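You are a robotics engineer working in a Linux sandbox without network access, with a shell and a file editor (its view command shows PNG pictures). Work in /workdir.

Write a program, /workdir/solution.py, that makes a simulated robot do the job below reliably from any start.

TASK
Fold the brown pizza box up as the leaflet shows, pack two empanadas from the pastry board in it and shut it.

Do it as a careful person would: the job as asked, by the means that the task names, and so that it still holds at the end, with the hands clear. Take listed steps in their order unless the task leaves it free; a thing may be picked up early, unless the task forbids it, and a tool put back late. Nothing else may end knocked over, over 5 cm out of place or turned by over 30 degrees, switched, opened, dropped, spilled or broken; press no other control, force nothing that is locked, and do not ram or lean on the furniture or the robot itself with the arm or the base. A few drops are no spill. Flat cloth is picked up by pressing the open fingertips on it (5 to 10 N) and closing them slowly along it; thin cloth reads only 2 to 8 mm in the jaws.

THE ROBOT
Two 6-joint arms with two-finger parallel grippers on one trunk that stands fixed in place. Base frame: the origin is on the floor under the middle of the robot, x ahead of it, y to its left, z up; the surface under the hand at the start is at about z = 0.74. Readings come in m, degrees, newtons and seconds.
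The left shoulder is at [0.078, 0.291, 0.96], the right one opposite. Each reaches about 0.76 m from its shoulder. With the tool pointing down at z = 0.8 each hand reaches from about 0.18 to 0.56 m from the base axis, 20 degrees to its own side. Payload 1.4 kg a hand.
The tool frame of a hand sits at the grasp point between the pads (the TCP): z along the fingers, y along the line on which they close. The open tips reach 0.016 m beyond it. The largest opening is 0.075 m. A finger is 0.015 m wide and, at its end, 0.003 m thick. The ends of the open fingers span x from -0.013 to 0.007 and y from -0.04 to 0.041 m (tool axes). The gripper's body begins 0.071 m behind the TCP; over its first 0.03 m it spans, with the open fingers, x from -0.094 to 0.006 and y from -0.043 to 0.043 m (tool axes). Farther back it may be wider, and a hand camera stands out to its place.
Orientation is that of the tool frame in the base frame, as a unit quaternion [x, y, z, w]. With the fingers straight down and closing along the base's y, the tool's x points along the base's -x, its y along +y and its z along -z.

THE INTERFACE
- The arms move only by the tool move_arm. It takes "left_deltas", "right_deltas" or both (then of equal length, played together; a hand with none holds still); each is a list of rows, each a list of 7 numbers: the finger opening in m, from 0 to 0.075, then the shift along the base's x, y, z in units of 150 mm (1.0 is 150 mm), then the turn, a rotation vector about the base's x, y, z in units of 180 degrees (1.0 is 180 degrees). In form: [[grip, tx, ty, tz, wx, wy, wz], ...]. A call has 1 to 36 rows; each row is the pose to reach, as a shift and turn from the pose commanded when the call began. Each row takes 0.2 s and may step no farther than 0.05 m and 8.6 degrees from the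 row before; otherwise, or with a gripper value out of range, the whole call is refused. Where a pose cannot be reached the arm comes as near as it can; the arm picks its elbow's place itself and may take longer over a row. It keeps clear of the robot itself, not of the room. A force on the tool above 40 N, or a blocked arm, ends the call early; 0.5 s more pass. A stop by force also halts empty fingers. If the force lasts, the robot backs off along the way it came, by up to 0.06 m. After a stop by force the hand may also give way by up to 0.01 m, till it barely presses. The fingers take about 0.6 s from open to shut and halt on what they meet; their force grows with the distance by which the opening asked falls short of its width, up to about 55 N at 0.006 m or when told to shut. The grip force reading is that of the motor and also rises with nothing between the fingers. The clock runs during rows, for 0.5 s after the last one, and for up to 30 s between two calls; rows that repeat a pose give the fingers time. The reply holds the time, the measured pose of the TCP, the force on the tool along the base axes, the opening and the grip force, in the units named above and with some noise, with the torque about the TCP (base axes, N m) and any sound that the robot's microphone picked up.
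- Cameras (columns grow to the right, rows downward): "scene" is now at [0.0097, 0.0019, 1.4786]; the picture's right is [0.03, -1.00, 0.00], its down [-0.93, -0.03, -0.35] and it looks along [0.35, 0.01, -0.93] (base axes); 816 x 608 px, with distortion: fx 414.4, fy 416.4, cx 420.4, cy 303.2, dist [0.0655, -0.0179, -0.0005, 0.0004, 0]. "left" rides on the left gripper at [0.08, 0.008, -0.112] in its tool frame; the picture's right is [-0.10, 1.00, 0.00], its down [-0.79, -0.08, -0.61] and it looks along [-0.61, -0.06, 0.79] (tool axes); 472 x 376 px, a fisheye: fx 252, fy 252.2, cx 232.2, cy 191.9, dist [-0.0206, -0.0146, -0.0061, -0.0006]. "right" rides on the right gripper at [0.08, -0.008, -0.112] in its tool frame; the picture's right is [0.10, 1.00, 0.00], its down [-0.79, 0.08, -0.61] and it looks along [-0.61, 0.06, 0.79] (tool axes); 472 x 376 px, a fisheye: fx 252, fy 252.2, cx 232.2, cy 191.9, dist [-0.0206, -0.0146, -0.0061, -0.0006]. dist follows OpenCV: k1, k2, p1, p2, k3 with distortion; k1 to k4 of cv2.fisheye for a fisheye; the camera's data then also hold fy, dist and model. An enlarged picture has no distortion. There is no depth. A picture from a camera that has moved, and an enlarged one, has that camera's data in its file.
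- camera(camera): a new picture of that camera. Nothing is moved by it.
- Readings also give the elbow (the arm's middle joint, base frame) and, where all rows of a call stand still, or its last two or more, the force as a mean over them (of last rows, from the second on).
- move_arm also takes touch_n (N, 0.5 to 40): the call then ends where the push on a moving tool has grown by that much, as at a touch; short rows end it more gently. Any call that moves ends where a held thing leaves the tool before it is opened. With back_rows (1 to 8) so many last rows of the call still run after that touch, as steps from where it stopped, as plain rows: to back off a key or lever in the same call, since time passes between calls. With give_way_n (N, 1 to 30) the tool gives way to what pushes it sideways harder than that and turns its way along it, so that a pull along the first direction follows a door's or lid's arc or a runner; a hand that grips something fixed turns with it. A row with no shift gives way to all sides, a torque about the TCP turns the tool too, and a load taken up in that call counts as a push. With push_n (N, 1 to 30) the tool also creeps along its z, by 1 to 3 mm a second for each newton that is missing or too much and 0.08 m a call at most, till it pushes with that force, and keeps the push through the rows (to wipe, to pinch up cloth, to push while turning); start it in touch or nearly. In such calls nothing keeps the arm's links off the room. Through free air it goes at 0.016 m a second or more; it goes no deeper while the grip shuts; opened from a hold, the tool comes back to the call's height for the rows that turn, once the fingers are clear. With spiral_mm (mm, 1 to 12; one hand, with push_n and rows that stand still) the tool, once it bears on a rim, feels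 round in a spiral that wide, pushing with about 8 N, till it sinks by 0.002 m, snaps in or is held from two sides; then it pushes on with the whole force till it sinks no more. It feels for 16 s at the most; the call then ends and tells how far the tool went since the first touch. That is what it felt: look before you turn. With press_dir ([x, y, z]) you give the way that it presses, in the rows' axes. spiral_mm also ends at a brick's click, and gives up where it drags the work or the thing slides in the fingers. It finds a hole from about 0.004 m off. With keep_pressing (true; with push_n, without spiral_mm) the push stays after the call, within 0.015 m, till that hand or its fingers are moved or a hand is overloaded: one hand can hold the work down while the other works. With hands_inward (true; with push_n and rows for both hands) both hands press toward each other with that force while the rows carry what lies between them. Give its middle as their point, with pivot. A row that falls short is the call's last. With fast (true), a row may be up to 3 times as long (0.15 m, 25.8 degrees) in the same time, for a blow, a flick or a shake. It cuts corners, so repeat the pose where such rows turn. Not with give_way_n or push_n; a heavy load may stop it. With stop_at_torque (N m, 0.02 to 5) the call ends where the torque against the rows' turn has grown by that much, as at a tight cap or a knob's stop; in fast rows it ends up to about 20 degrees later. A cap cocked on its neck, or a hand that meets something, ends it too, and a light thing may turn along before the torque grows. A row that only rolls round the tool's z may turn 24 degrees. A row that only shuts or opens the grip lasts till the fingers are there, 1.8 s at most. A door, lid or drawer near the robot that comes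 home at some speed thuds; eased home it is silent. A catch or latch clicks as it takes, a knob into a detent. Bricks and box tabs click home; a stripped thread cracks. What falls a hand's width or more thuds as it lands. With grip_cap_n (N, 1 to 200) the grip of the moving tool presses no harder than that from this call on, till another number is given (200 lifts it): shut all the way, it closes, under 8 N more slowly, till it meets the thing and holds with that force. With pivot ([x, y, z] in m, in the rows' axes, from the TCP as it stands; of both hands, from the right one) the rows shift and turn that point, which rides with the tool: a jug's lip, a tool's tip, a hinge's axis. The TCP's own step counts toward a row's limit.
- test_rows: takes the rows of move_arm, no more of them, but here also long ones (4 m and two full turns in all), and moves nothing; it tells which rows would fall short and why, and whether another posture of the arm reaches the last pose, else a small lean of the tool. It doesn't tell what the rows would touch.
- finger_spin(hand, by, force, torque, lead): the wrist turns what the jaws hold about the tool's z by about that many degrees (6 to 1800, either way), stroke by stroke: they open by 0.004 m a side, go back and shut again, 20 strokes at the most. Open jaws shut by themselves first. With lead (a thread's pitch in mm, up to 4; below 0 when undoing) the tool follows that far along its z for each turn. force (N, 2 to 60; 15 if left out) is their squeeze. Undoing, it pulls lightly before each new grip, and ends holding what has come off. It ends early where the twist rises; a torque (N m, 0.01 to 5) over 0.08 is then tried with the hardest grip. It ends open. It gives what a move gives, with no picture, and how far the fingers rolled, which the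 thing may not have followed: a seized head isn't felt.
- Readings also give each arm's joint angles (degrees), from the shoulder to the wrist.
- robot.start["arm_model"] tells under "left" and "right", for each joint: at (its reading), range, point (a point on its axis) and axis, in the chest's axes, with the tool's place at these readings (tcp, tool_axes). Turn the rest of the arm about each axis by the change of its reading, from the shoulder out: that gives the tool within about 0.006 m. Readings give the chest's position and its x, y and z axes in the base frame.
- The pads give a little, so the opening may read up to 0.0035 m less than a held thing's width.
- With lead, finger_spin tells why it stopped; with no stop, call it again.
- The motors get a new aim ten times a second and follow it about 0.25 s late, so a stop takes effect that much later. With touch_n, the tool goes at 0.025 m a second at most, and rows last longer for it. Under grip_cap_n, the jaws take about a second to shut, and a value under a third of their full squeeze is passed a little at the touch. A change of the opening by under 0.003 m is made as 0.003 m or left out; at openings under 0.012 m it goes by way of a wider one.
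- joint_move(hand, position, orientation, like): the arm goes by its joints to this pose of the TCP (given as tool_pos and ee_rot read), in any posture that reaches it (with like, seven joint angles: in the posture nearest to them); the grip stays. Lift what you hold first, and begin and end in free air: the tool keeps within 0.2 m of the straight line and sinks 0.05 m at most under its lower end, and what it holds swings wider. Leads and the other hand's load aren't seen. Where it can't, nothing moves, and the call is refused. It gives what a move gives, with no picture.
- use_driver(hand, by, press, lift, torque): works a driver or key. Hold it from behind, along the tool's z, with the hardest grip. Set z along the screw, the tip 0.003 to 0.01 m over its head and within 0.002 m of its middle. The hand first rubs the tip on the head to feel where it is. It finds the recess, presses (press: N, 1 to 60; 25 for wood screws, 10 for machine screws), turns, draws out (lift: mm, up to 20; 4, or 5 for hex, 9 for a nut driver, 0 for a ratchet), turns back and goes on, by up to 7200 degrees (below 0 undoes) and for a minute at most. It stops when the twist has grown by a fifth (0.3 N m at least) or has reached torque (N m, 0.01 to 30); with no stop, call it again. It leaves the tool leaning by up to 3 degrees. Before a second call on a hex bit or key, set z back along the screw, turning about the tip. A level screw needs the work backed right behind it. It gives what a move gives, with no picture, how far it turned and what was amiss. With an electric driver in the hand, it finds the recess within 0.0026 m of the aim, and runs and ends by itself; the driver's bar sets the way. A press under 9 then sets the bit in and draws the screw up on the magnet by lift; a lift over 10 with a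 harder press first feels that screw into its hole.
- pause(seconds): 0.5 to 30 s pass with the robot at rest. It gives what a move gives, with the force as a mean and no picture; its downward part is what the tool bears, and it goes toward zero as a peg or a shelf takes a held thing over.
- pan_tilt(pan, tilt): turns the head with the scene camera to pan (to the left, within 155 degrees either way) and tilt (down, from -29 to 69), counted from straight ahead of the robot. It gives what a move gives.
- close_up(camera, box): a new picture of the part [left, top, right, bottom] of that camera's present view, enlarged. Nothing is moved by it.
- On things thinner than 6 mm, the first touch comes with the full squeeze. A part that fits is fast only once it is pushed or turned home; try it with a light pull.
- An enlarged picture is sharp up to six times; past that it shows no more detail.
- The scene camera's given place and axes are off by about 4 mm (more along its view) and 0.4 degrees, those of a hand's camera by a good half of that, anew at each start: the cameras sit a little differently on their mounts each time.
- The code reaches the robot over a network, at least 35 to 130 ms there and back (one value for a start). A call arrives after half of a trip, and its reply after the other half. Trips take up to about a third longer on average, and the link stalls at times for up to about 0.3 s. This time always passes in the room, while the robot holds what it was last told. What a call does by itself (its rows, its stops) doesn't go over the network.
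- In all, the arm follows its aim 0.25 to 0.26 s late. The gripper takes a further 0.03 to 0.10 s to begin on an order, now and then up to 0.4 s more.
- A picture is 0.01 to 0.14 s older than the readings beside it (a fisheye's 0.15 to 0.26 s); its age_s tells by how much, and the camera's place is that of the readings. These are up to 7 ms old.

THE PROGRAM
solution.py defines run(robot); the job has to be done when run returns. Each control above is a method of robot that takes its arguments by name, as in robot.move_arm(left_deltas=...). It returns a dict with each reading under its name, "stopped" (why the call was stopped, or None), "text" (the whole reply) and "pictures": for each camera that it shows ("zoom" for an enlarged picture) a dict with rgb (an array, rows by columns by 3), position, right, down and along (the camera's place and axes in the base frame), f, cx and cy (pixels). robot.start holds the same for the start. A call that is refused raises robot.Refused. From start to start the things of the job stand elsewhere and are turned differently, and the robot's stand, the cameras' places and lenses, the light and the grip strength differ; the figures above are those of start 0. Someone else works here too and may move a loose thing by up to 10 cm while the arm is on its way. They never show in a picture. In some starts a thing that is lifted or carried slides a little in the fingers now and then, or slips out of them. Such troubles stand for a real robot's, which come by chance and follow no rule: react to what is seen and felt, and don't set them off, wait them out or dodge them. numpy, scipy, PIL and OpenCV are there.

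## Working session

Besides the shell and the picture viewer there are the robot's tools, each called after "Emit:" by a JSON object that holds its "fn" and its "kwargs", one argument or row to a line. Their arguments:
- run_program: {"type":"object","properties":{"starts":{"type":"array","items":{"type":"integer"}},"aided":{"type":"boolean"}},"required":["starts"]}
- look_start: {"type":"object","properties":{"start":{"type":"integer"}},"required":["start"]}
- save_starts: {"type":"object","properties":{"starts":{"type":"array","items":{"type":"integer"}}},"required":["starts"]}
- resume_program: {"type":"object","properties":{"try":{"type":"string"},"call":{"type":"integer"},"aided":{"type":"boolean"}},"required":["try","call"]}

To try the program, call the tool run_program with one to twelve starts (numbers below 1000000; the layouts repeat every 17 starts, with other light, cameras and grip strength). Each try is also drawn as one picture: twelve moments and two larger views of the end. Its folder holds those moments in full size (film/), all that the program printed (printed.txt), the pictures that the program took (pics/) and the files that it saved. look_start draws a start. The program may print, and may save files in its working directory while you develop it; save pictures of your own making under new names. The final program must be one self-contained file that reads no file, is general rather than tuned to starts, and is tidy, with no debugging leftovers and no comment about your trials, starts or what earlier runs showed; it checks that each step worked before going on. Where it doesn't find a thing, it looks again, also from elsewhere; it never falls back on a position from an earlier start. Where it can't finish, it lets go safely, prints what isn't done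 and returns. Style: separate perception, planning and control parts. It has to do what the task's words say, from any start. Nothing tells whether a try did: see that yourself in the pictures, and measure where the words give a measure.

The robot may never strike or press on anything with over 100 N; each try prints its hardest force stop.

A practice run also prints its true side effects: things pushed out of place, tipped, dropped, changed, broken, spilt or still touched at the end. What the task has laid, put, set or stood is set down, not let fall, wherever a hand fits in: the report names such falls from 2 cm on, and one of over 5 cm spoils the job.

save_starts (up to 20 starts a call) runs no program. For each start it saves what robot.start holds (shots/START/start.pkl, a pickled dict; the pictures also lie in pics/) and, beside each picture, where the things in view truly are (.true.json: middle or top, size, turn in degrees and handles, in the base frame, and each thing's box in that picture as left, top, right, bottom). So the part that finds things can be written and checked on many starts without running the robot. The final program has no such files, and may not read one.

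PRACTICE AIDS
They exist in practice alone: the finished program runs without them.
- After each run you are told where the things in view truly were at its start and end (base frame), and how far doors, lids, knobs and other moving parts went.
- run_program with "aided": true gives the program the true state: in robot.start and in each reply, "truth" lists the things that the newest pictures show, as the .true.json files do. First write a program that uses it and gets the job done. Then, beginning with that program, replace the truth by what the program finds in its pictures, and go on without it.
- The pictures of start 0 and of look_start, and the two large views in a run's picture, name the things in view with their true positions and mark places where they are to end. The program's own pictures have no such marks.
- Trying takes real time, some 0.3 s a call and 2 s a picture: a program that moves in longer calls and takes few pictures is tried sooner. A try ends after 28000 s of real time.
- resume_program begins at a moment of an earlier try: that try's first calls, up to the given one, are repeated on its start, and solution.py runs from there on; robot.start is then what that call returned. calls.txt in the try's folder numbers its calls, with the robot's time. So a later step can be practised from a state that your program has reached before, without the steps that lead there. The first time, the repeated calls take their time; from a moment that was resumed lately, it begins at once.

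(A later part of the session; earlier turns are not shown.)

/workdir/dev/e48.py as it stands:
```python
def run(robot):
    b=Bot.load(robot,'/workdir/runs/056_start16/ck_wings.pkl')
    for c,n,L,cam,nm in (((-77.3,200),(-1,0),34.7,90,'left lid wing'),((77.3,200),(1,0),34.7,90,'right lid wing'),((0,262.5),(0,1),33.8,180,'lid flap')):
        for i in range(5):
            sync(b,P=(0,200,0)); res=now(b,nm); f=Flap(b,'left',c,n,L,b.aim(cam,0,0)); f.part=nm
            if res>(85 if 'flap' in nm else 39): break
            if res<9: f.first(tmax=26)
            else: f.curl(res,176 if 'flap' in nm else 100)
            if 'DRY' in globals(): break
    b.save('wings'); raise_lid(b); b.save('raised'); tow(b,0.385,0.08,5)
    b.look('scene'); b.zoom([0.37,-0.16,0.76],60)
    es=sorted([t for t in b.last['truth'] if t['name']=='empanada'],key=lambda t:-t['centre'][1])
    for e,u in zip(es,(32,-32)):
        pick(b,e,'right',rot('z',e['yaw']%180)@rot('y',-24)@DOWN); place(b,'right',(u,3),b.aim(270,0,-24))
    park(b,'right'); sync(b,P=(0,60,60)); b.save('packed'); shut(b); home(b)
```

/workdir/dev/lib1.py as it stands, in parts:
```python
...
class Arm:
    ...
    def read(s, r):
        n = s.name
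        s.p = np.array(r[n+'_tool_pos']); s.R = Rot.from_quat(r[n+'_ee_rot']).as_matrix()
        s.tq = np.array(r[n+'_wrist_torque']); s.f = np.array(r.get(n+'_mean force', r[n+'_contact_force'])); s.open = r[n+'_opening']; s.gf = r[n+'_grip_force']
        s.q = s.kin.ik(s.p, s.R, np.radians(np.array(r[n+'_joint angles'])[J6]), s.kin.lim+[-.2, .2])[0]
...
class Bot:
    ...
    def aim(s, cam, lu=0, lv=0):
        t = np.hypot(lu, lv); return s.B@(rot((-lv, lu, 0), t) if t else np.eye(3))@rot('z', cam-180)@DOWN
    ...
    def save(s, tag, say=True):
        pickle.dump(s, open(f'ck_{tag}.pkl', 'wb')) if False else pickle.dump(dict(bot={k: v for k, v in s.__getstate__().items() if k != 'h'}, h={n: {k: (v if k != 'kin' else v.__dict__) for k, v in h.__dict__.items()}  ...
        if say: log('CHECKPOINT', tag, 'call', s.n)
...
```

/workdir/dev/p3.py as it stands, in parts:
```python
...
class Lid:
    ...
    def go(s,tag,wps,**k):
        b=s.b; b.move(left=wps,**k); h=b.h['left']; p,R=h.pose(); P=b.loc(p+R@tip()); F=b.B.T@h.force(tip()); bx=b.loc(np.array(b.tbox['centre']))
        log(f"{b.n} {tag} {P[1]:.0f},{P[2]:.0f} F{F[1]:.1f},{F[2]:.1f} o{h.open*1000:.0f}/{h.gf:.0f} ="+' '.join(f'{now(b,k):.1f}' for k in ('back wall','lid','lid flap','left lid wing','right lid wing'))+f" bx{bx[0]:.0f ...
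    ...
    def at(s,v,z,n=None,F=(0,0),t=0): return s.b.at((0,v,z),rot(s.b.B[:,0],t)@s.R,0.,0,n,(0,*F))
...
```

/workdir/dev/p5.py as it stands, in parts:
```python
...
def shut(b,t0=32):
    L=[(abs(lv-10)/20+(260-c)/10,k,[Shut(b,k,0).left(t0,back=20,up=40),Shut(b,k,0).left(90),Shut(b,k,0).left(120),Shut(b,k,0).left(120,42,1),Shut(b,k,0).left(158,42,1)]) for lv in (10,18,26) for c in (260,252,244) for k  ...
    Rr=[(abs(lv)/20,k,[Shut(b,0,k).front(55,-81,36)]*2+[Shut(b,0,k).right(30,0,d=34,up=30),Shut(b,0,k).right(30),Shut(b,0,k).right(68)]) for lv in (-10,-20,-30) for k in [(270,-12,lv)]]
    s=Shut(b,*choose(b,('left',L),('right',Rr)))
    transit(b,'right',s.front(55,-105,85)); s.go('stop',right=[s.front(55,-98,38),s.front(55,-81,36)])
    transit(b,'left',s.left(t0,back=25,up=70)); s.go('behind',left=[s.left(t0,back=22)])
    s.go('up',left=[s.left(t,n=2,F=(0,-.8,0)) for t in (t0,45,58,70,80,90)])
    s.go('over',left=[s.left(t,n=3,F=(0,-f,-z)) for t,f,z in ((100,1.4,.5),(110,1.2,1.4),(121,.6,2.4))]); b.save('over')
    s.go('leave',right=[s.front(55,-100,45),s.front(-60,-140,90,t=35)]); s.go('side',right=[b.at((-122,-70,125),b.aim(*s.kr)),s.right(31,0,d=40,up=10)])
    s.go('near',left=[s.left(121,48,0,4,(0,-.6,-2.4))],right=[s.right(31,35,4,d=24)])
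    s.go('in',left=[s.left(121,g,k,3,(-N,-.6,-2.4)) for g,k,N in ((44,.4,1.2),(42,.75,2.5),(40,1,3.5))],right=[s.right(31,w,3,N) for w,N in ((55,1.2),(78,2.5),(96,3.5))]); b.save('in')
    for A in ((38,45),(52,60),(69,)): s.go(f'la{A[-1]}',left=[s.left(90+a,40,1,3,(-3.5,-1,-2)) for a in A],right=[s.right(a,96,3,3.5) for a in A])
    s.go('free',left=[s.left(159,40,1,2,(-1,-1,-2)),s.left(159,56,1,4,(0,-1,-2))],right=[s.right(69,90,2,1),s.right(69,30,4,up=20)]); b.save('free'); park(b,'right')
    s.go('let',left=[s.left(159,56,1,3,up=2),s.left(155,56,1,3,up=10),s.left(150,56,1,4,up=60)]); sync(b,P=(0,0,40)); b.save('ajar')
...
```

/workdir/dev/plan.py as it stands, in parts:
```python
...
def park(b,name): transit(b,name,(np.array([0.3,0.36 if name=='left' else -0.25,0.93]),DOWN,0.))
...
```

```bash
cd /workdir; cat dev/prim.py dev/plan.py dev/p2.py dev/p3.py dev/p4.py
```

```text
def sync(b,cam='scene',P=(0,40,20)):
    if cam=='scene': pic=b.zoom(b.W(*P),95)
    else: pic=b.look(cam)
    T={t['name']:t for t in b.last['truth']}; t=b.tbox
    ax=[np.array(T[k]['pivot']) for k in ('brown pizza box front wall','brown pizza box back wall') if k in T]
    if 'DRY' in globals(): return pic
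    b.c=np.r_[t['centre'][:2],TABLE]; b.B=rot('z',t['yaw'])
    if len(ax)==2: d=ax[1]-ax[0]; b.B=rot('z',(t['yaw']+np.degrees(np.arctan2(-d[0],d[1])))/2)
    log(b.n,'sync',b.c*1000,t['yaw'],b.angles()); return pic
def side_of(b,R,n): return 1 if R[:,1]@(b.B@np.r_[n[0],n[1],0])>0 else -1
def press(b,uv,R,N,z=3,top=70):
    return [b.at((*uv,top),R),b.at((*uv,z+8),R),b.at((*uv,z),R,n=2),b.at((*uv,z),R,n=3,F=(0,0,-N))]
def rise(b,name,dz=70):
    p,R=b.h[name].goal(); return [(p,R,None,2),(p+[0,0,dz*MM],R)]
def cs(d): return np.cos(np.radians(d)),np.sin(np.radians(d))
class Flap:
    def __init__(s,b,name,c,n,L,R): s.b,s.name,s.c,s.n,s.L,s.R=b,name,np.array(c,float),np.array(n,float),L,R; s.f=side_of(b,R,n)
    def tilt(s,t): return rot(s.b.B@np.cross(np.r_[s.n,0],[0,0,1]),t)@s.R
    def inner(s,a,z,t,g,n=None,N=0,cmd=None): return s.b.at((*(s.c-s.n*a),z),s.tilt(t),g*MM,-s.f,n,(0,0,-N),None if cmd is None else cmd*MM)
    def go(s,tag,wps,**k): s.b.move(**{s.name:wps},**k); s.b.rep(tag,s.name,-s.f)
    def face(s,a,ph,r):
        c,k=cs(ph); return np.array([a+r*c+1.5*k,r*k-1.5*c-1.5])
    def span(s,a,ph,t):
        c,k=cs(t); P=s.face(a,ph,np.linspace(0,s.L,90)); ok=P[1]*c-P[0]*k>0; ok[-1]=True
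        return (P[0]*c+P[1]*k)[ok].max()
    def roll(s,a,ph,d):
        E=s.face(a,ph,s.L); return np.degrees(np.arctan2(E[1],E[0])-np.arcsin(min(1,d/np.hypot(*E))))
    def angle(s,a,t,g):
        ph=np.arange(0,181.); return float(ph[np.argmin(np.abs(np.array([s.span(a,p,t) for p in ph])-g))])
    def opening(s): return s.b.h[s.name].open*1000+0.7
    def step(s,tag,wps,**k):
        b=s.b; b.move(**{s.name:wps},**k); h=b.h[s.name]; p,R=h.pose(); A,B=[b.loc(p+R@tip(h.open,f)) for f in (-s.f,s.f)]
        t=[x['now'] for x in b.last['truth'] if x['name']=='brown pizza box '+s.part and 'now' in x]; bx=b.loc(np.array(b.tbox['centre']))[:2]@s.n if hasattr(b,'tbox') else 0
        log(f"{b.n} {tag} A{(A[:2]-s.c)@s.n:.0f},{A[2]:.1f} B{(B[:2]-s.c)@s.n:.0f},{B[2]:.1f} o{h.open*1000:.0f}/{h.gf:.0f} ={t[0] if t else -1:.0f} bx{bx:.0f}")
        s.true=t[0] if t else -1; return (s.c-A[:2])@s.n
    def release(s,a,t,g,N=25):
        s.a=a; s.step('rel',[s.inner(a,3,t,min(75,g+25),3,N),s.inner(a,3,t*.6,75,2,N*.6),s.inner(a,9,t*.3,75,2)])
    def first(s,N=29,tmax=30,top=50):
        b,L=s.b,s.L; a=68-L; t0=-3
        transit(b,s.name,s.inner(a,70,0,75)); sync(b,s.name); b.move(**{s.name:[s.inner(a,10,t0,75)]}); b.settle(s.name)
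        s.step('down',[s.inner(a,3,t0,75,2),s.inner(a,3,t0,75,3,N)])
        ar=s.step('shut',[s.inner(a,3,t0,75,1,N,-1000),s.inner(a,3,-1.8,68,7,N,-1000)],grip_cap_n=7)
        a=s.opening()-L; s.c=s.c+s.n*(a-ar)
        while s.roll(a,top,0)>tmax: top-=1
        w=[s.inner(a,3,-1.8,a+L,2,N,-1000)]
        for ph in np.linspace(0,top,6)[1:]: t=s.roll(a,ph,0); g=s.span(a,ph,t); w.append(s.inner(a,3,t,g,1,N,-1000))
        s.step(f' {ph:.0f} t{t:.0f} g{g:.0f}',w,grip_cap_n=24)
        s.release(a,t,g,16); b.move(**{s.name:[s.inner(a,80,0,75)]},grip_cap_n=200)
def reach(b,name,wps,margin=5):
    h=b.h[name]; out=[]; p,R=wps[0][:2]; d=p-h.kin.pt[0]; az=np.arctan2(d[1],d[0])
    q=h.kin.at.copy(); lim=h.kin.lim+h.off[:,None]+np.radians([margin,-margin])
    for w in wps:
        q,ok=h.kin.ik(w[0],w[1],q,lim)
        if not ok: return None
        qc=q+h.kin.fk(q,True)[2].T@w[4]/STIFF
        if np.any(qc<lim[:,0]-0.03) or np.any(qc>lim[:,1]+0.03): return None
        out.append((arm_points(h.kin,q,max(0,w[2])),arm_points(h.kin,qc,max(0,w[2]))))
        if any(np.any((a[0][:,2]>0.87)&(a[0][:,2]<0.955)&(a[0][:,0]<0.177)) for a in out[-1]): return None
    return out
def leans(cams,us,vs,cam0,u0=0,v0=0): return [(abs(c-cam0)/60+np.hypot(u-u0,v-v0)/20,c,u,v) for c in cams for u in us for v in vs if np.hypot(u,v)<=42]
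def choose(b,work,hold,need=0.018):
    """work, hold: (hand, [(cost, key, waypoints)]); the cheapest pair whose arms keep clear of each other."""
    cache={}
    def shapes(name,c):
        if id(c) not in cache: cache[id(c)]=reach(b,name,c[2])
        return cache[id(c)]
    best=(-1,None,None)
    for cost,w,k in sorted(((w[0]+k[0],w,k) for w in work[1] for k in hold[1]),key=lambda x:x[0]):
        A=shapes(work[0],w); B=A and shapes(hold[0],k)
        if not B: continue
        cl=1
        for a,o in list(zip(A,B if len(B)>1 else B*len(A)))[::-1]:
            cl=min(cl,clearance(a[0],o[0]),clearance(a[1],o[1]))
            if cl<=best[0]: break
        if cl>best[0]: best=(cl,w[1],k[1])
        if cl>=need: break
    log('choose',f'{best[0]*1000:.0f}',best[1:],len(cache)); return best[1:]
def now(b,part):
    t=[x['now'] for x in b.last.get('truth',[]) if x['name']=='brown pizza box '+part and 'now' in x]; return t[0] if t else -1
class Sweep:
    def __init__(s,b,name,c,n,L,R,part): s.b,s.name,s.c,s.n,s.L,s.R,s.part=b,name,np.array(c,float),np.array(n,float),L,R,part
    def at(s,x,z,n=None,F=(0,0)): return s.b.at((*(s.c+s.n*x),z),s.R,0.,0,n,(*(s.n*F[0]),F[1]))
    def push(s,ph,radial,tang): c,k=cs(ph); return -radial*c-tang*k,-radial*k+tang*c
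    def arc(s,ph,r,T,n=None): c,k=cs(ph); return s.at(r*c+3*k,2+r*k-2*c,n,s.push(ph-8,0,T))
    def keys(s): return [s.at(s.L+14,2),s.at(s.L,10,F=(-5,2)),s.arc(100,s.L*.72,4),s.arc(150,s.L*.72,5)]
    def where(s):
        p,R=s.b.h[s.name].pose(); P=s.b.loc(p+R@tip()); return (P[:2]-s.c)@s.n,P[2]
    def go(s,tag,wps,**k):
        b=s.b; b.move(**{s.name:wps},**k); h=b.h[s.name]; x,z=s.where(); F=b.B.T@h.force(tip()); bx=b.loc(np.array(b.tbox['centre']))
        log(f"{b.n} {tag} {x:.0f},{z:.0f} F{F[:2]@s.n:.1f},{F[2]:.1f} ={now(b,s.part):.0f} bx{bx[0]:.0f},{bx[1]:.0f},{b.tbox['yaw']:.0f}"); return x,z
    def near(s): return [s.at(s.L+14,75),s.at(s.L+14,9)]
    def run(s,res=11,N=6,T=2.8,last=172,hold=5):
        L=s.L; r=0.72*L; d=L*cs(res)[1]
        s.go('down',[s.at(L+14,0,3,(0,-1)),s.at(L+3,0,3,(-2,-1)),s.at(L+3,0,3,(-N,0))])
        for phs in ((22,34),(46,58),(70,)):
            x,z=s.go(f'up{phs[-1]}',[s.at(L*cs(p)[0]+4,L*cs(p)[1]-d,2,s.push(p,N*min(1,(85-p)/45),T)) for p in phs])
        T=T/0.72; goal=75
        for i in range(10):
            ph=np.degrees(np.arccos(min(1,(x-4)/L)) if x>4 else np.arctan2(z-3,x-3))
            if i: T=np.clip(T+0.6*np.radians(goal-ph)*r*(0.17+0.33*cs(ph)[0]**2),1,8)
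            if ph>last-18: break
            goal=min(ph+26,last-8); x,z=s.go(f' {ph:.0f}>{goal:.0f} T{T:.1f}',[s.arc(goal,r,T,3)])
        s.go('flat',[s.arc(last,r,T+1,3),(None,None,None,1)]); s.b.call('pause',seconds=hold)
    def leave(s):
        L=s.L; r=.72*L; s.go('leave',[s.at(-r*.7,r*.8,2,(0,-1)),s.at(-r*.3,r,3),s.at(14,r,3),s.at(16,L+35)])
def joint_path(h,qs,g):
    out=[]; q0=h.qd
    for q in qs:
        (p0,R0),(p1,R1)=h.kin.fk(q0),h.kin.fk(q); n=int(max(np.linalg.norm(p1-p0)/0.036,np.abs(q-q0).max()/0.11))+1
        ts=np.arange(1,n+1)/n
        if q is qs[-1]: ts=np.r_[ts[:-1],1-np.array([.45,.12,0])/n]
        out+=[(q0+(q-q0)*t,g,np.zeros(6)) for t in ts]; q0=q
    return out
def lift(b,name,z=95):
    h=b.h[name]; p,R=h.goal(); dz=z*MM+TABLE-(p+R@tip())[2]
    if dz>0.004: b.move(**{name:[(p,R,None,2 if np.any(h.W) else 1),(p+[0,0,dz],R)]})
def transit(b,name,wp):
    h=b.h[name]; o=b.h['right' if name=='left' else 'left']; other=arm_points(o.kin,o.qd,max(0,o.g)); lift(b,name)
    q1=h.solve(wp[0],wp[1],h.kin.at); out=np.array([1 if name=='left' else -1,0,0,0,0,0])*0.45
    def up(q,dz): p,R=h.kin.fk(q); return h.kin.ik(p+[0,0,dz],R,q)[0]
    best=(-1,None)
    for via in ([],[up((h.qd+q1)/2,0.07)],[q1+out],[h.qd+out,q1+out],[up(h.qd+out,0.08),up(q1+out,0.08)]):
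        path=joint_path(h,via+[q1],wp[2]); pts=[arm_points(h.kin,x[0],wp[2]) for x in path]
        cl=min(min(clearance(a,other),a[0][:,2].min()-TABLE-0.055) for a in pts)
        if cl>best[0]: best=(cl,path)
        if cl>=min(0.02,clearance(pts[-1],other)-0.003,pts[-1][0][:,2].min()-TABLE-0.058): break
    b.play({name:best[1]})
def park(b,name): transit(b,name,(np.array([0.3,0.36 if name=='left' else -0.25,0.93]),DOWN,0.))
def station(b,work,hold,N,first):
    """Choose the two poses, put the holding hand down and bring the working hand over its start."""
    w,k=choose(b,work,hold); h=b.h[hold[0]]; P=press(b,k[:2],b.aim(*k[2:]),N,top=80)
    if np.linalg.norm(h.goal()[0]-P[-1][0])>0.002 or not np.any(h.W):
        lift(b,work[0]); park(b,work[0]); transit(b,hold[0],P[0]); b.move(**{hold[0]:P[1:]})
    transit(b,work[0],first(w)); return w
def holds(b,name,spots,N,cams=None):
    sg=1 if name=='left' else -1; cams=cams or ((90,135,180,240) if sg>0 else (120,180,230,270,320))
    return name,[(c0+i*0.3,(u,v,c,lu,lv),[b.at((u,v,3),b.aim(c,lu,lv),F=(0,0,-N))]) for i,(u,v) in enumerate(spots) for c0,c,lu,lv in leans(cams,(-20,0,15),(10*sg,25*sg),180-45*sg,-10,15*sg)]
def ear_path(b,su,sv,R,angles,r=38,z=24):
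    out=[]
    for e in angles:
        c,k=cs(e); d=np.array([-su*k,sv*c]); t=np.array([-su*c,-sv*k]); P=np.array([81.5*su,73.5*sv])+r*d-5*t
        out.append(b.at((*P,z),R,0.,0,2,(*(t*(1.0 if e>0 else 0)),0)))
    return out
def ear(b,su,sv,start=-22,last=168):
    name,other=('right','left') if sv<0 else ('left','right'); part=('right' if su>0 else 'left')+(' front ear' if sv<0 else ' back ear')
    W=[(c0,(c,lu,lv),ear_path(b,su,sv,b.aim(c,lu,lv),(start,90,last))) for c0,c,lu,lv in leans((90,115,135) if sv<0 else (230,250,270),(-15,0,10),(0,15*sv,28*sv),180+90*sv)]
    top=lambda w:ear_path(b,su,sv,b.aim(*w),(start,),z=85)[0]
    R=b.aim(*station(b,(name,W),holds(b,other,[(0,-sv*95)],20),20,top))
    b.move(**{name:[ear_path(b,su,sv,R,(start,))[0][:3]]}); b.settle(name,n=1)
    for A in (np.linspace(start,90,6)[1:],np.linspace(90,last,5)[1:]):
        b.move(**{name:ear_path(b,su,sv,R,A)}); log(b.n,part,A[-1],now(b,part),b.loc(b.h[name].pose()[0]+R@tip()))
    b.move(**{name:ear_path(b,su,sv,R,(140,110,80,60))+[ear_path(b,su,sv,R,(60,),z=85)[0][:3]]})
class Front:
    def __init__(s,b,R,name='right'): s.b,s.R,s.name=b,R,name; s.f=side_of(b,R,(0,1))
    def at(s,v,z,g,f,n=None,F=(0,0),t=0,cmd=None): return s.b.at((0,v,z),rot(s.b.B[:,0],t)@s.R,g*MM,f*s.f,n,(0,*F),cmd)
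    def go(s,tag,wps,f=1,**k):
        b=s.b; b.move(**{s.name:wps},**k); h=b.h[s.name]; p,R=h.pose(); r=tip(h.open,f*s.f); P=b.loc(p+R@r); F=b.B.T@h.force(r)
        log(f"{b.n} {tag} {P[1]:.0f},{P[2]:.0f} F{F[1]:.1f},{F[2]:.1f} o{h.open*1000:.0f}/{h.gf:.0f} ="+' '.join(f'{now(b,k):.1f}' for k in ('front wall','wall top','inner wall'))+' '+' '.join(f'{now(b,k):.0f}' for k in ('left side','right side','left front ear','right front ear'))+(' '+b.last['text'].split('sound')[1][:40] if 'sound' in b.last['text'] else '')); return P[1:]
    def edge(s,ph,N,T,n=2,g=45,f=-1,t=7,d=0): c,k=cs(ph); return s.at(-76.5-91*c,91*k-d,g,f,n,(N*c+T*k,-N*k+T*c),t)
    def over(s,ps,g,T,n=2,r=31):
        c,k=cs(ps); c2,k2=cs(ps/2); return s.at(-76.5+6.6*k2+r*k-3*c,44.7+6.6*c2+r*c+2*k,g,1,n,(T*c,-T*k))
    def keys(s): return [s.at(-182,0,0,0),s.over(0,0,4),s.over(90,50,5),s.over(175,10,0)]
    def roll(s):
        s.b.move(**{s.name:[s.at(-182,9,0,0)]}); s.b.settle(s.name,n=1)
        s.go('down',[s.at(-182,0,0,0,3,(0,-1)),s.at(-171,0,0,0,3,(2,-1)),s.at(-171,0,0,0,3,(5,0))],0)
        s.go('in',[s.edge(p,N,1.2,2,0,0,0,6) for p,N in ((10,5),(18,5),(27,4))],0)
        s.go('up',[s.edge(p,N,1.6,2,0,0,0,d) for p,N,d in ((38,3,7),(50,2,9))],0)
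        s.go('up',[s.edge(p,1,2,2,0,0,0,12) for p in (62,74,86)],0)
        for ps,g,T in ((20,0,3.5),(45,25,4),(70,50,4.5),(95,50,5),(120,46,5),(140,36,4),(160,24,2),(175,13,0)): s.go(f'ps{ps}',[s.over(ps,g,T,3)])
def ear_path(b,su,sv,key,angles,r=45,z=11,scoop=14):
    out=[]
    for e in angles:
        c,k=cs(e); d=np.array([-su*k,sv*c]); t=np.array([-su*c,-sv*k]); P=np.array([81.5*su,73.5*sv])+r*d-4*t
        R=b.aim(key[0],*(np.array(key[1:])-scoop*t))
        out.append(b.at((*P,z),R,0.,0,2,(*(t*(1.0 if e>0 else 0)),0)))
    return out
def ear(b,su,sv,start=-20,last=168):
    name,other=('right','left') if sv<0 else ('left','right'); part=('right' if su>0 else 'left')+(' front ear' if sv<0 else ' back ear')
    W=[(c0,(c,lu,lv),ear_path(b,su,sv,(c,lu,lv),(start,65),z=85,scoop=0)+ear_path(b,su,sv,(c,lu,lv),(start,90,last))) for c0,c,lu,lv in leans((90,115,125,135,150) if sv<0 else (230,250,270),(-10,0,6,14,22),(0,12*sv,-8*sv),180+90*sv)]
    top=lambda w:ear_path(b,su,sv,w,(start,),z=85,scoop=0)[0]
    w=station(b,(name,W),holds(b,other,[(0,-sv*95)],20),20,top)
    b.move(**{name:[ear_path(b,su,sv,w,(start,))[0][:3]]}); b.settle(name,n=1)
    for A in (np.linspace(start,90,6)[1:],np.linspace(90,last,5)[1:]):
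        b.move(**{name:ear_path(b,su,sv,w,A)}); b.rep(part,name)
    b.move(**{name:ear_path(b,su,sv,w,(145,120,95,75))+[ear_path(b,su,sv,w,(65,),z=85,scoop=0)[0][:3]]}); log(b.angles())
    return w
def side(b,sg,res,peak=152):
    part='right side' if sg>0 else 'left side'
    mk=lambda v,c,lu,lv: Sweep(b,'left',(81.5*sg,v),(sg,0),43.2,b.aim(c,lu,lv),part)
    W=[(c0+abs(v-10)/50,(v,c,lu,lv),mk(v,c,lu,lv).keys()) for v in (10,40) for c0,c,lu,lv in leans((90,135,180,225,270) if sg>0 else (70,90,270),(0,12*sg),(0,15,30),90,8*sg)]
    f=mk(*station(b,('left',W),holds(b,'right',[(0,-15),(-20*sg,-15),(0,-40),(-20*sg,-40)],24),24,lambda w:mk(*w).near()[0]))
    b.move(left=f.near()[1:]); b.settle('left',n=1); f.run(res=res,last=142,hold=0.5)
    for N in (8,11,14,17,20):
        c,k=cs(peak); x,z=f.go(f'N{N}',[f.at(33*c+1.5*k,1.5+33*k-1.5*c,3,(-N*.25,-N))])
        if now(b,part)>peak-2: break
    f.leave()
def repush(b,su,w,v=-35):
    R=b.aim(*w); name='right'
    b.move(right=[b.at((116*su,v,80),R),b.at((112*su,v,32),R),b.at((86*su,v,32),R,n=3),b.at((83*su,v,32),R,n=3,F=(-3*su,0,0))]); b.rep('push',name)
    b.move(right=[b.at((87*su,v,32),R,n=3),b.at((100*su,v,34),R,n=3),b.at((100*su,v,85),R)]); log(b.angles())
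def front(b):
    W=[(c0,(c,lu,lv),Front(b,b.aim(c,lu,lv)).keys()) for c0,c,lu,lv in leans((180,),(-25,-12,0),(0,),180)]
    f=Front(b,b.aim(*station(b,('right',W),holds(b,'left',[(0,35),(0,50)],24),24,lambda w:Front(b,b.aim(*w)).at(-182,85,0,0))))
    sync(b,'right'); b.save('prefront'); f.roll(); b.zoom(b.W(0,-60,20),50)
    f.go('shut',[f.over(180,9,0,4)[:2]+(-1,4)],grip_cap_n=20); b.zoom(b.W(0,-60,20),50)
    f.go('open',[f.at(-73,20,40,0,3),f.at(-73,90,40,0)],grip_cap_n=200); b.look('right'); log(b.angles()); b.save('front')
def curl(s,res=12,last=175,N=28,r=21):
    b,L=s.b,s.L; E=s.face(0,res,L); a=min(42,70-E[0]); t0=-2
    transit(b,s.name,s.inner(a,70,0,75)); b.move(**{s.name:[s.inner(a,E[1]+12,t0,75)]}); b.settle(s.name)
    s.step('down',[s.inner(a,8,t0,75,4),s.inner(a,1,t0,75,2),s.inner(a,1,t0,75,2,2),s.inner(a,3,t0,75,3,N)])
    if res<60:
        ar=s.step('shut',[s.inner(a,3,t0,75,1,N,50),s.inner(a,3,0,69,7,N,50)],grip_cap_n=5)
        a=s.opening()-s.face(0,res+6,L)[0]; s.c=s.c+s.n*(a-ar); d=E[1]+1
        top=max(p for p in range(30,97) if s.roll(a,p,d)<25); w=[]
        for ph in np.linspace(res+6,top,7)[1:]: t=s.roll(a,ph,d); g=s.span(a,ph,t); w.append(s.inner(a,3,t,g,2,N,g-4))
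        s.step(f' {ph:.0f} t{t:.0f} g{g:.0f}',w,grip_cap_n=7)
        if top<82 or last<110: s.step('off',[s.inner(a,3,t,72,3,N),s.inner(a,3,10,75,2,N*.5),s.inner(a,12,0,75,2),s.inner(a,75,0,75)],grip_cap_n=200); return
    else: s.step('roll',[s.inner(a,3,22,62,5,N)])
    w=[]
    for ph in (110,125,140,155,last):
        P=s.face(a,ph,r); t=min(22,np.degrees(np.arctan2(P[1],P[0]))); g=s.span(a,ph,t); w.append(s.inner(a,3,t,g,3,N))
    s.step(f' {ph:.0f} t{t:.0f} g{g:.0f}',w,grip_cap_n=10)
    def outer(ph,r,g,n): P=s.face(0,ph,r); return b.at((*(s.c+s.n*P[0]),P[1]+3),s.tilt(5),g*MM,s.f,n)
    s.step('ease',[outer(160,r,g,3),outer(135,r+4,34,3)]+[outer(p,r+4,34,3) for p in (120,105,90,72)]); p,R=b.h[s.name].goal()
    s.step('off',[(p+[0,0,0.055],R)],grip_cap_n=200)
Flap.curl=curl
def pick(b,e,name,R,cap=3):
    h=b.h[name]; c=np.array(e['centre']); c[2]=0.7585; at=lambda dz,g,n=None:(c+[0,0,dz*MM]-R@tip(),R,g,n)
    transit(b,name,at(70,0.075)[:3]+(None,np.zeros(6))); b.look(name); b.move(**{name:[at(0,0.075)]},v=0.08); b.settle(name)
    b.move(**{name:[at(0,-1,12)]},grip_cap_n=cap); log(b.n,'grip',h.open,h.gf)
    b.move(**{name:[at(65,-1)]},v=0.08); log(b.n,'lifted',h.open,h.gf); b.look(name)
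    log([(t['centre'],t['yaw'],t['tilt']) for t in b.last['truth'] if t['name']=='empanada'])
def place(b,name,uv,R):
    h=b.h[name]; at=lambda z,g,n=None:b.at((*uv,z),R,0.,0,n,cmd=g)
    b.move(**{name:[at(80,-1)]},v=0.12,w=25); b.move(**{name:[at(9,-1)]},v=0.08); b.settle(name); g=h.open+0.009
    b.move(**{name:[at(6,-1,2),at(6,g,4)]}); log(b.n,'set',h.open,h.gf); b.move(**{name:[at(70,g)]},v=0.08); b.look(name)
    log([(b.loc(np.array(t['centre'])),t['yaw'],t['tilt']) for t in b.last['truth'] if t['name']=='empanada'])
def tow(b,dv):
    s=Front(b,b.aim(180,-10,0)); transit(b,'right',s.at(-73,80,34,0))
    s.go('down',[s.at(-73,20,34,0)],0); s.go('shut',[s.at(-73,20,10,0,8,cmd=-1)],0,grip_cap_n=12)
    s.go('tow',[s.at(-73+dv,20,10,0,cmd=-1)],0,v=0.08); s.go('open',[s.at(-73+dv,20,34,0,4),s.at(-73+dv,80,34,0)],0,grip_cap_n=200); b.c=b.W(0,dv,0); sync(b,'right')
class Lid:
    def __init__(s,b,R): s.b,s.R=b,R
    def go(s,tag,wps,**k):
        b=s.b; b.move(left=wps,**k); h=b.h['left']; p,R=h.pose(); P=b.loc(p+R@tip()); F=b.B.T@h.force(tip()); bx=b.loc(np.array(b.tbox['centre']))
        log(f"{b.n} {tag} {P[1]:.0f},{P[2]:.0f} F{F[1]:.1f},{F[2]:.1f} o{h.open*1000:.0f}/{h.gf:.0f} ="+' '.join(f'{now(b,k):.1f}' for k in ('back wall','lid','lid flap','left lid wing','right lid wing'))+f" bx{bx[0]:.0f},{bx[1]:.0f},{b.tbox['tilt']}")
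    def flap(s,ph,g,n=None,cmd=None,up=14,t=None):
        c,k=cs(ph); return s.b.at((0,76.5+185*c-up*k,1.5+185*k+up*c),rot(s.b.B[:,0],ph if t is None else t)@s.R,g*MM,0,n,cmd=cmd)
    def at(s,v,z,n=None,F=(0,0),t=0): return s.b.at((0,v,z),rot(s.b.B[:,0],t)@s.R,0.,0,n,(0,*F))
    def rim(s,ph,d=25,N=0,n=2,t=0): c,k=cs(ph); return s.at(76.5+187.5*c+1.5*k+3,1.5+187.5*k-d,n,(-1.*k-N*c,1.*c-N*k*.3),t)
    def over(s,al,T=1.,pull=0,n=2,r=117): c,k=cs(al); return s.at(75-r*c+3*k,44.6+r*k+2*c,n,(-T*k+pull,-T*c-.4*k))
def lid(b):
    s=Lid(b,b.aim(180)); f=Front(b,b.aim(180,-10,0)); transit(b,'right',f.at(-73,80,24,0))
    f.go('down',[f.at(-73,33,24,0)],0); f.go('shut',[f.at(-73,33,10,0,8,cmd=-1)],0,grip_cap_n=14)
    transit(b,'left',s.flap(0,40,up=80)); s.go('down',[s.flap(0,40)]); s.go('shut',[s.flap(0,6,8,-1)],grip_cap_n=10)
    s.go('lift',[s.flap(p,6,2,-1) for p in (8,16,24,32,38)]); s.go('back',[s.flap(p,6,2,-1) for p in (30,23,17)])
    s.go('open',[s.flap(17,30,3),s.flap(17,30,3,up=50),s.at(278,112,4),s.at(276,28)],grip_cap_n=200); b.save('ajar')
    for A in ((17,24,32),(42,52,62),(72,82,90)): s.go(f'rim{A[-1]}',[s.rim(p) for p in A])
    s.go('al72',[s.over(a) for a in (82,72)]); b.save('over')
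    f.go('open',[f.at(-73,33,24,0,3),f.at(-73,62,24,0),f.at(-190,80,24,0)],0,grip_cap_n=200); b.look('right')
    for A,pull in (((62,52,42),0),((34,26),.5),((20,15),1.5),((11,),1.5),((7,),1),((2,),0)): s.go(f'al{A[-1]}',[s.over(a,pull=pull,n=3) for a in A])
    b.look('right'); b.save('down')
    for N in (4,8,14): s.go(f'press{N}',[s.over(0,N,n=4)])
    b.look('right'); s.go('off',[s.over(0,0,n=2),s.over(6,0,n=3),s.over(14,0,n=3),s.over(30,0,n=3)]); b.look('right'); b.save('shut')
def wing_at(b,su,R,ph,g,n=None,T=0,cmd=None,l=146,up=22,out=0):
    c,k=cs(ph); return b.at(((79.3+out)*su,76.5+l*c-up*k,1.5+l*k+up*c-8),R,g*MM,0,n,(0,T*c-(.7*k if T else 0),T*k+(.7*c if T else 0)),cmd)
def raise_lid(b):
    W=[(c0+(su>0)*.5,(su,c),[wing_at(b,su,b.aim(c,8*su),p,10) for p in (0,50,98)]) for su in (-1,1) for c0,c in ((0,90),(1,270))]
    H=('right',[(abs(lv+35)/20+abs(c-180)/100,(0,-15,c,lu,lv),[b.at((0,-15,3),b.aim(c,lu,lv),F=(0,0,-15))]) for c in (180,) for lu in (0,-15) for lv in (-25,-35,-42)])
    su,c=station(b,('left',W),H,15,lambda w:b.at((92*w[0],222,80),b.aim(w[1]),0.044)); R=b.aim(c,8*su); s=Lid(b,R)
    s.go('down',[wing_at(b,su,R,0,44,out=14,up=19)]); s.go('in',[wing_at(b,su,R,0,14,5,up=20,out=2)]); s.go('shut',[wing_at(b,su,R,0,6,6,cmd=-1)],grip_cap_n=7)
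    for A in ((6,14,24,34),(46,58,70),(80,90,96)): s.go(f'up{A[-1]}',[wing_at(b,su,R,p,6,2,1.,-1) for p in A])
    s.go('back',[wing_at(b,su,R,p,6,2,T,-1) for p,T in ((88,1),(76,.5),(64,0),(54,0),(46,0))])
    s.go('open',[wing_at(b,su,R,46,44,6,out=14)],grip_cap_n=200); p=b.h['left'].goal()[0]; s.go('off',[(p+[0,0,0.03],R),(p+b.B@[0,-0.0,0.08],R)])
    lift(b,'right'); park(b,'left'); sync(b,P=(0,100,60))
def chain(be,la,l,n):
    c,k=cs(be); c2,k2=cs(be+la); return np.array([76.5+43.1*c+l*c2-n*k2,1.5+43.1*k+l*k2+n*c2])
class Clamp:
    def __init__(s,b,keys): s.b=b; s.keys=keys
    def at(s,name,be,la,w=98,n=None,N=0,T=0,C=0,up=0,l=100,d=19):
        su,cam,lu,l0,l1=s.keys[name]; lv=np.interp(be+la,(40,125),(l0,l1)); c,k=cs(w); v,z=chain(be,la,l,d*k); c2,k2=cs(be+la)
        return s.b.at((su*(80.5+d*c),v,z+up),s.b.aim(cam,lu,lv),0.,0,n,(-su*N,-T*k2-C*c2,T*c2-C*k2))
    def go(s,tag,rows):
        b=s.b; b.move(**{n:[s.at(n,*r[:2],**r[2]) for r in rows] for n in s.keys}); out=''
        for n in s.keys: h=b.h[n]; p,R=h.pose(); P=b.loc(p+R@tip()); pg,Rg=h.goal(); out+=f" {n[0]}{P.round().astype(int)}e{(P-b.loc(pg+Rg@tip())).round().astype(int)}F{b.B.T@h.force(tip())}"
        bx=b.loc(np.array(b.tbox['centre'])); log(f"{b.n} {tag}{out} ="+' '.join(f'{now(b,k):.0f}' for k in ('back wall','lid','lid flap','left lid wing','right lid wing'))+f" bx{bx[0]:.0f},{bx[1]:.0f},{b.tbox['tilt']}")
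def clamp(b,be,la):
    def cands(name,su):
        sg=1 if name=='left' else -1
        LV=[(0,0),(15,15),(28,15),(38,15),(28,28),(38,28)]; ks=[(su,c,5 if c==180 else 12,a*sg,e*sg) for c in (180,180-90*sg) for a,e in LV] if su>0 else [(su,180-90*sg,-12,a*sg,e*sg) for a,e in LV]
        return name,[(abs(k[3]+k[4])/40,k,[Clamp(b,{name:k}).at(name,be,la,w=0,up=50,d=34)]+[Clamp(b,{name:k}).at(name,*x,N=4) for x in ((be,la),(90,68),(90,30),(90,0))]+[Clamp(b,{name:k}).at(name,90,68,w=30,up=45)]) for k in ks]
    kl,kr=choose(b,cands('left',1),cands('right',-1)); s=Clamp(b,dict(left=kl,right=kr))
    for n in ('left','right'): transit(b,n,s.at(n,be,la,w=0,up=50,d=34))
    s.go('down',[(be,la,dict(w=0,d=34,up=10))]); b.zoom(b.W(0,100,60),90)
    s.go('in',[(be,la,dict(w=55,N=1,n=3)),(be,la,dict(w=80,N=3,n=3)),(be,la,dict(N=4,n=3))]); b.zoom(b.W(0,100,60),90)
    s.go('up',[(p,la,dict(N=4,T=.3,C=c,n=2)) for p,c in zip(np.linspace(be,90,5)[1:],(0,.3,.7,1.2))])
    for A,C in (((10,20,30),1.3),((38,45),1),((53,60),.6),((68,),.4)):
        s.go(f'la{A[-1]}',[(90,p,dict(N=4,T=.9,C=C,n=3)) for p in A])
        if A[-1] in (30,60): b.zoom(b.W(0,30,60),80)
    b.save('clamped'); s.go('off',[(90,68,dict(N=1,w=90,T=.5,n=3)),(90,68,dict(w=50,n=3)),(90,68,dict(w=30,up=45))]); sync(b,P=(0,0,60))
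def tow(b,x,y,yaw):
    s=Front(b,b.aim(180,-10,0)); transit(b,'right',s.at(-73,80,34,0))
    s.go('down',[s.at(-73,20,34,0)],0); s.go('shut',[s.at(-73,20,10,0,8,cmd=-1)],0,grip_cap_n=12)
    b.c=np.array([x,y,TABLE]); b.B=rot('z',yaw); s=Front(b,b.aim(180,-10,0))
    s.go('tow',[s.at(-73,20,10,0,cmd=-1)],0,v=0.08,w=15); s.go('open',[s.at(-73,20,34,0,4),s.at(-73,80,34,0)],0,grip_cap_n=200); sync(b,'right')
```

```bash
cd /workdir; python3 - <<'E'
import re
s=open('dev/p5.py').read()
s=s.replace("b.save('free'); park(b,'right')","b.save('free'); s.go('out',right=[b.at((-122,-110,120),b.aim(*s.kr))]); park(b,'right')")
open('dev/p5.py','w').write(s)
E
bash dev/mk.sh dev/plan.py dev/p2.py dev/p3.py dev/p4.py dev/p5.py dev/e48.py; python3 dev/dry.py 16 2>&1 | tail -20
```

```text
call 373 clear 18 row 3/4
call 374 clear 18 row 0/3
call 375 clear 16 row 3/4
call 376 clear 16 row 0/3
call 377 clear 12 row 2/3
dry ok 118 calls 214 s
```

Emit:
{"fn": "resume_program", "kwargs": {
  "try": "runs/056_start16",
  "call": 266,
  "aided": true
}}

```text
start 16: the program ran to its end; ended at 902 s after 158 calls; force stops 0; side effects: empanada box flap is still touched; picture: runs/067_start16/film.png
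truly, at the start (base frame, m): brown pizza box middle [0.387, 0.152, 0.741], turned -6.0 degrees; empanada middle [0.333, -0.188, 0.769], turned 117.0 degrees; brown pizza box inside top [0.387, 0.153, 0.743], turned -6.0 degrees; empanada middle [0.41, -0.136, 0.769], turned 129.0 degrees; pastry board middle [0.372, -0.162, 0.747], turned 124.0 degrees; brown pizza box left side middle [0.285, 0.163, 0.741], turned to 0.0 degrees (shut 90.0, open 0.0); brown pizza box left front ear middle [0.274, 0.063, 0.741], turned to -0.0 degrees (shut 90.0, open 0.0); brown pizza box front wall middle [0.377, 0.054, 0.741], turned to -0.0 degrees (shut 90.0, open 0.0); brown pizza box wall top middle [0.374, 0.029, 0.741], turned to -0.0 degrees (shut 90.0, open 0.0); brown pizza box inner wall middle [0.372, 0.005, 0.741], turned to 0.0 degrees (shut 90.0, open 0.0); brown pizza box left back ear middle [0.295, 0.26, 0.741], turned to 0.0 degrees (shut 90.0, open 0.0); brown pizza box back wall middle [0.398, 0.249, 0.741], turned to -0.0 degrees (shut 90.0, open 0.0); brown pizza box right side middle [0.49, 0.141, 0.741], turned to 0.0 degrees (shut 90.0, open 0.0); brown pizza box right front ear middle [0.479, 0.041, 0.741], turned to -0.0 degrees (shut 90.0, open 0.0); brown pizza box right back ear middle [0.5, 0.238, 0.741], turned to 0.0 degrees (shut 90.0, open 0.0); brown pizza box left lid wing middle [0.315, 0.354, 0.741], turned to 0.0 degrees (shut 90.0, open 0.0)
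truly, at the end (base frame, m): brown pizza box middle [0.407, 0.044, 0.741], turned 3.0 degrees; empanada middle [0.438, 0.052, 0.758], turned 92.0 degrees; brown pizza box inside top [0.407, 0.046, 0.743], turned 3.0 degrees; empanada middle [0.37, 0.043, 0.758], turned 92.0 degrees; brown pizza box lid flap middle [0.408, 0.011, 0.845], turned to 90.6 degrees (shut 90.0, open 0.0); brown pizza box lid middle [0.405, 0.08, 0.82], turned to 81.9 degrees (shut 90.0, open 0.0); pastry board middle [0.372, -0.162, 0.747], turned 124.0 degrees; brown pizza box wall top middle [0.411, -0.029, 0.785], turned to 86.5 degrees (shut 90.0, open 0.0); brown pizza box right lid wing middle [0.498, 0.083, 0.823], turned to -6.3 degrees (shut 90.0, open 0.0); brown pizza box front wall middle [0.411, -0.033, 0.763], turned to 89.3 degrees (shut 90.0, open 0.0); brown pizza box inner wall middle [0.41, -0.026, 0.764], turned to 92.5 degrees (shut 90.0, open 0.0); brown pizza box left front ear middle [0.356, -0.032, 0.763], turned to 89.5 degrees (shut 90.0, open 0.0); brown pizza box right side middle [0.488, 0.048, 0.763], turned to 89.5 degrees (shut 90.0, open 0.0); brown pizza box left lid wing middle [0.312, 0.073, 0.823], turned to -5.1 degrees (shut 90.0, open 0.0); brown pizza box left side middle [0.325, 0.04, 0.763], turned to 89.5 degrees (shut 90.0, open 0.0); brown pizza box right back ear middle [0.46, 0.121, 0.763], turned to 87.6 degrees (shut 90.0, open 0.0)
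truly, parts that move: brown pizza box left side turns from 90 (shut) to 0 (open) degrees: 0 at the start, 0 to 89.5 on the way, 89.5 at the end; brown pizza box left front ear turns from 90 (shut) to 0 (open) degrees: -0 at the start, -0 to 89.6 on the way, 89.5 at the end; brown pizza box front wall turns from 90 (shut) to 0 (open) degrees: -0 at the start, -0 to 89.6 on the way, 89.3 at the end; brown pizza box wall top turns from 90 (shut) to 0 (open) degrees: -0 at the start, -0 to 87.9 on the way, 86.5 at the end; brown pizza box inner wall turns from 90 (shut) to 0 (open) degrees: 0 at the start, 0 to 92.8 on the way, 92.5 at the end; brown pizza box left back ear turns from 90 (shut) to 0 (open) degrees: 0 at the start, 0 to 103.1 on the way, 87.7 at the end; brown pizza box back wall turns from 90 (shut) to 0 (open) degrees: -0 at the start, -0.1 to 91.2 on the way, 74.3 at the end; brown pizza box right side turns from 90 (shut) to 0 (open) degrees: 0 at the start, 0 to 89.5 on the way, 89.5 at the end
```

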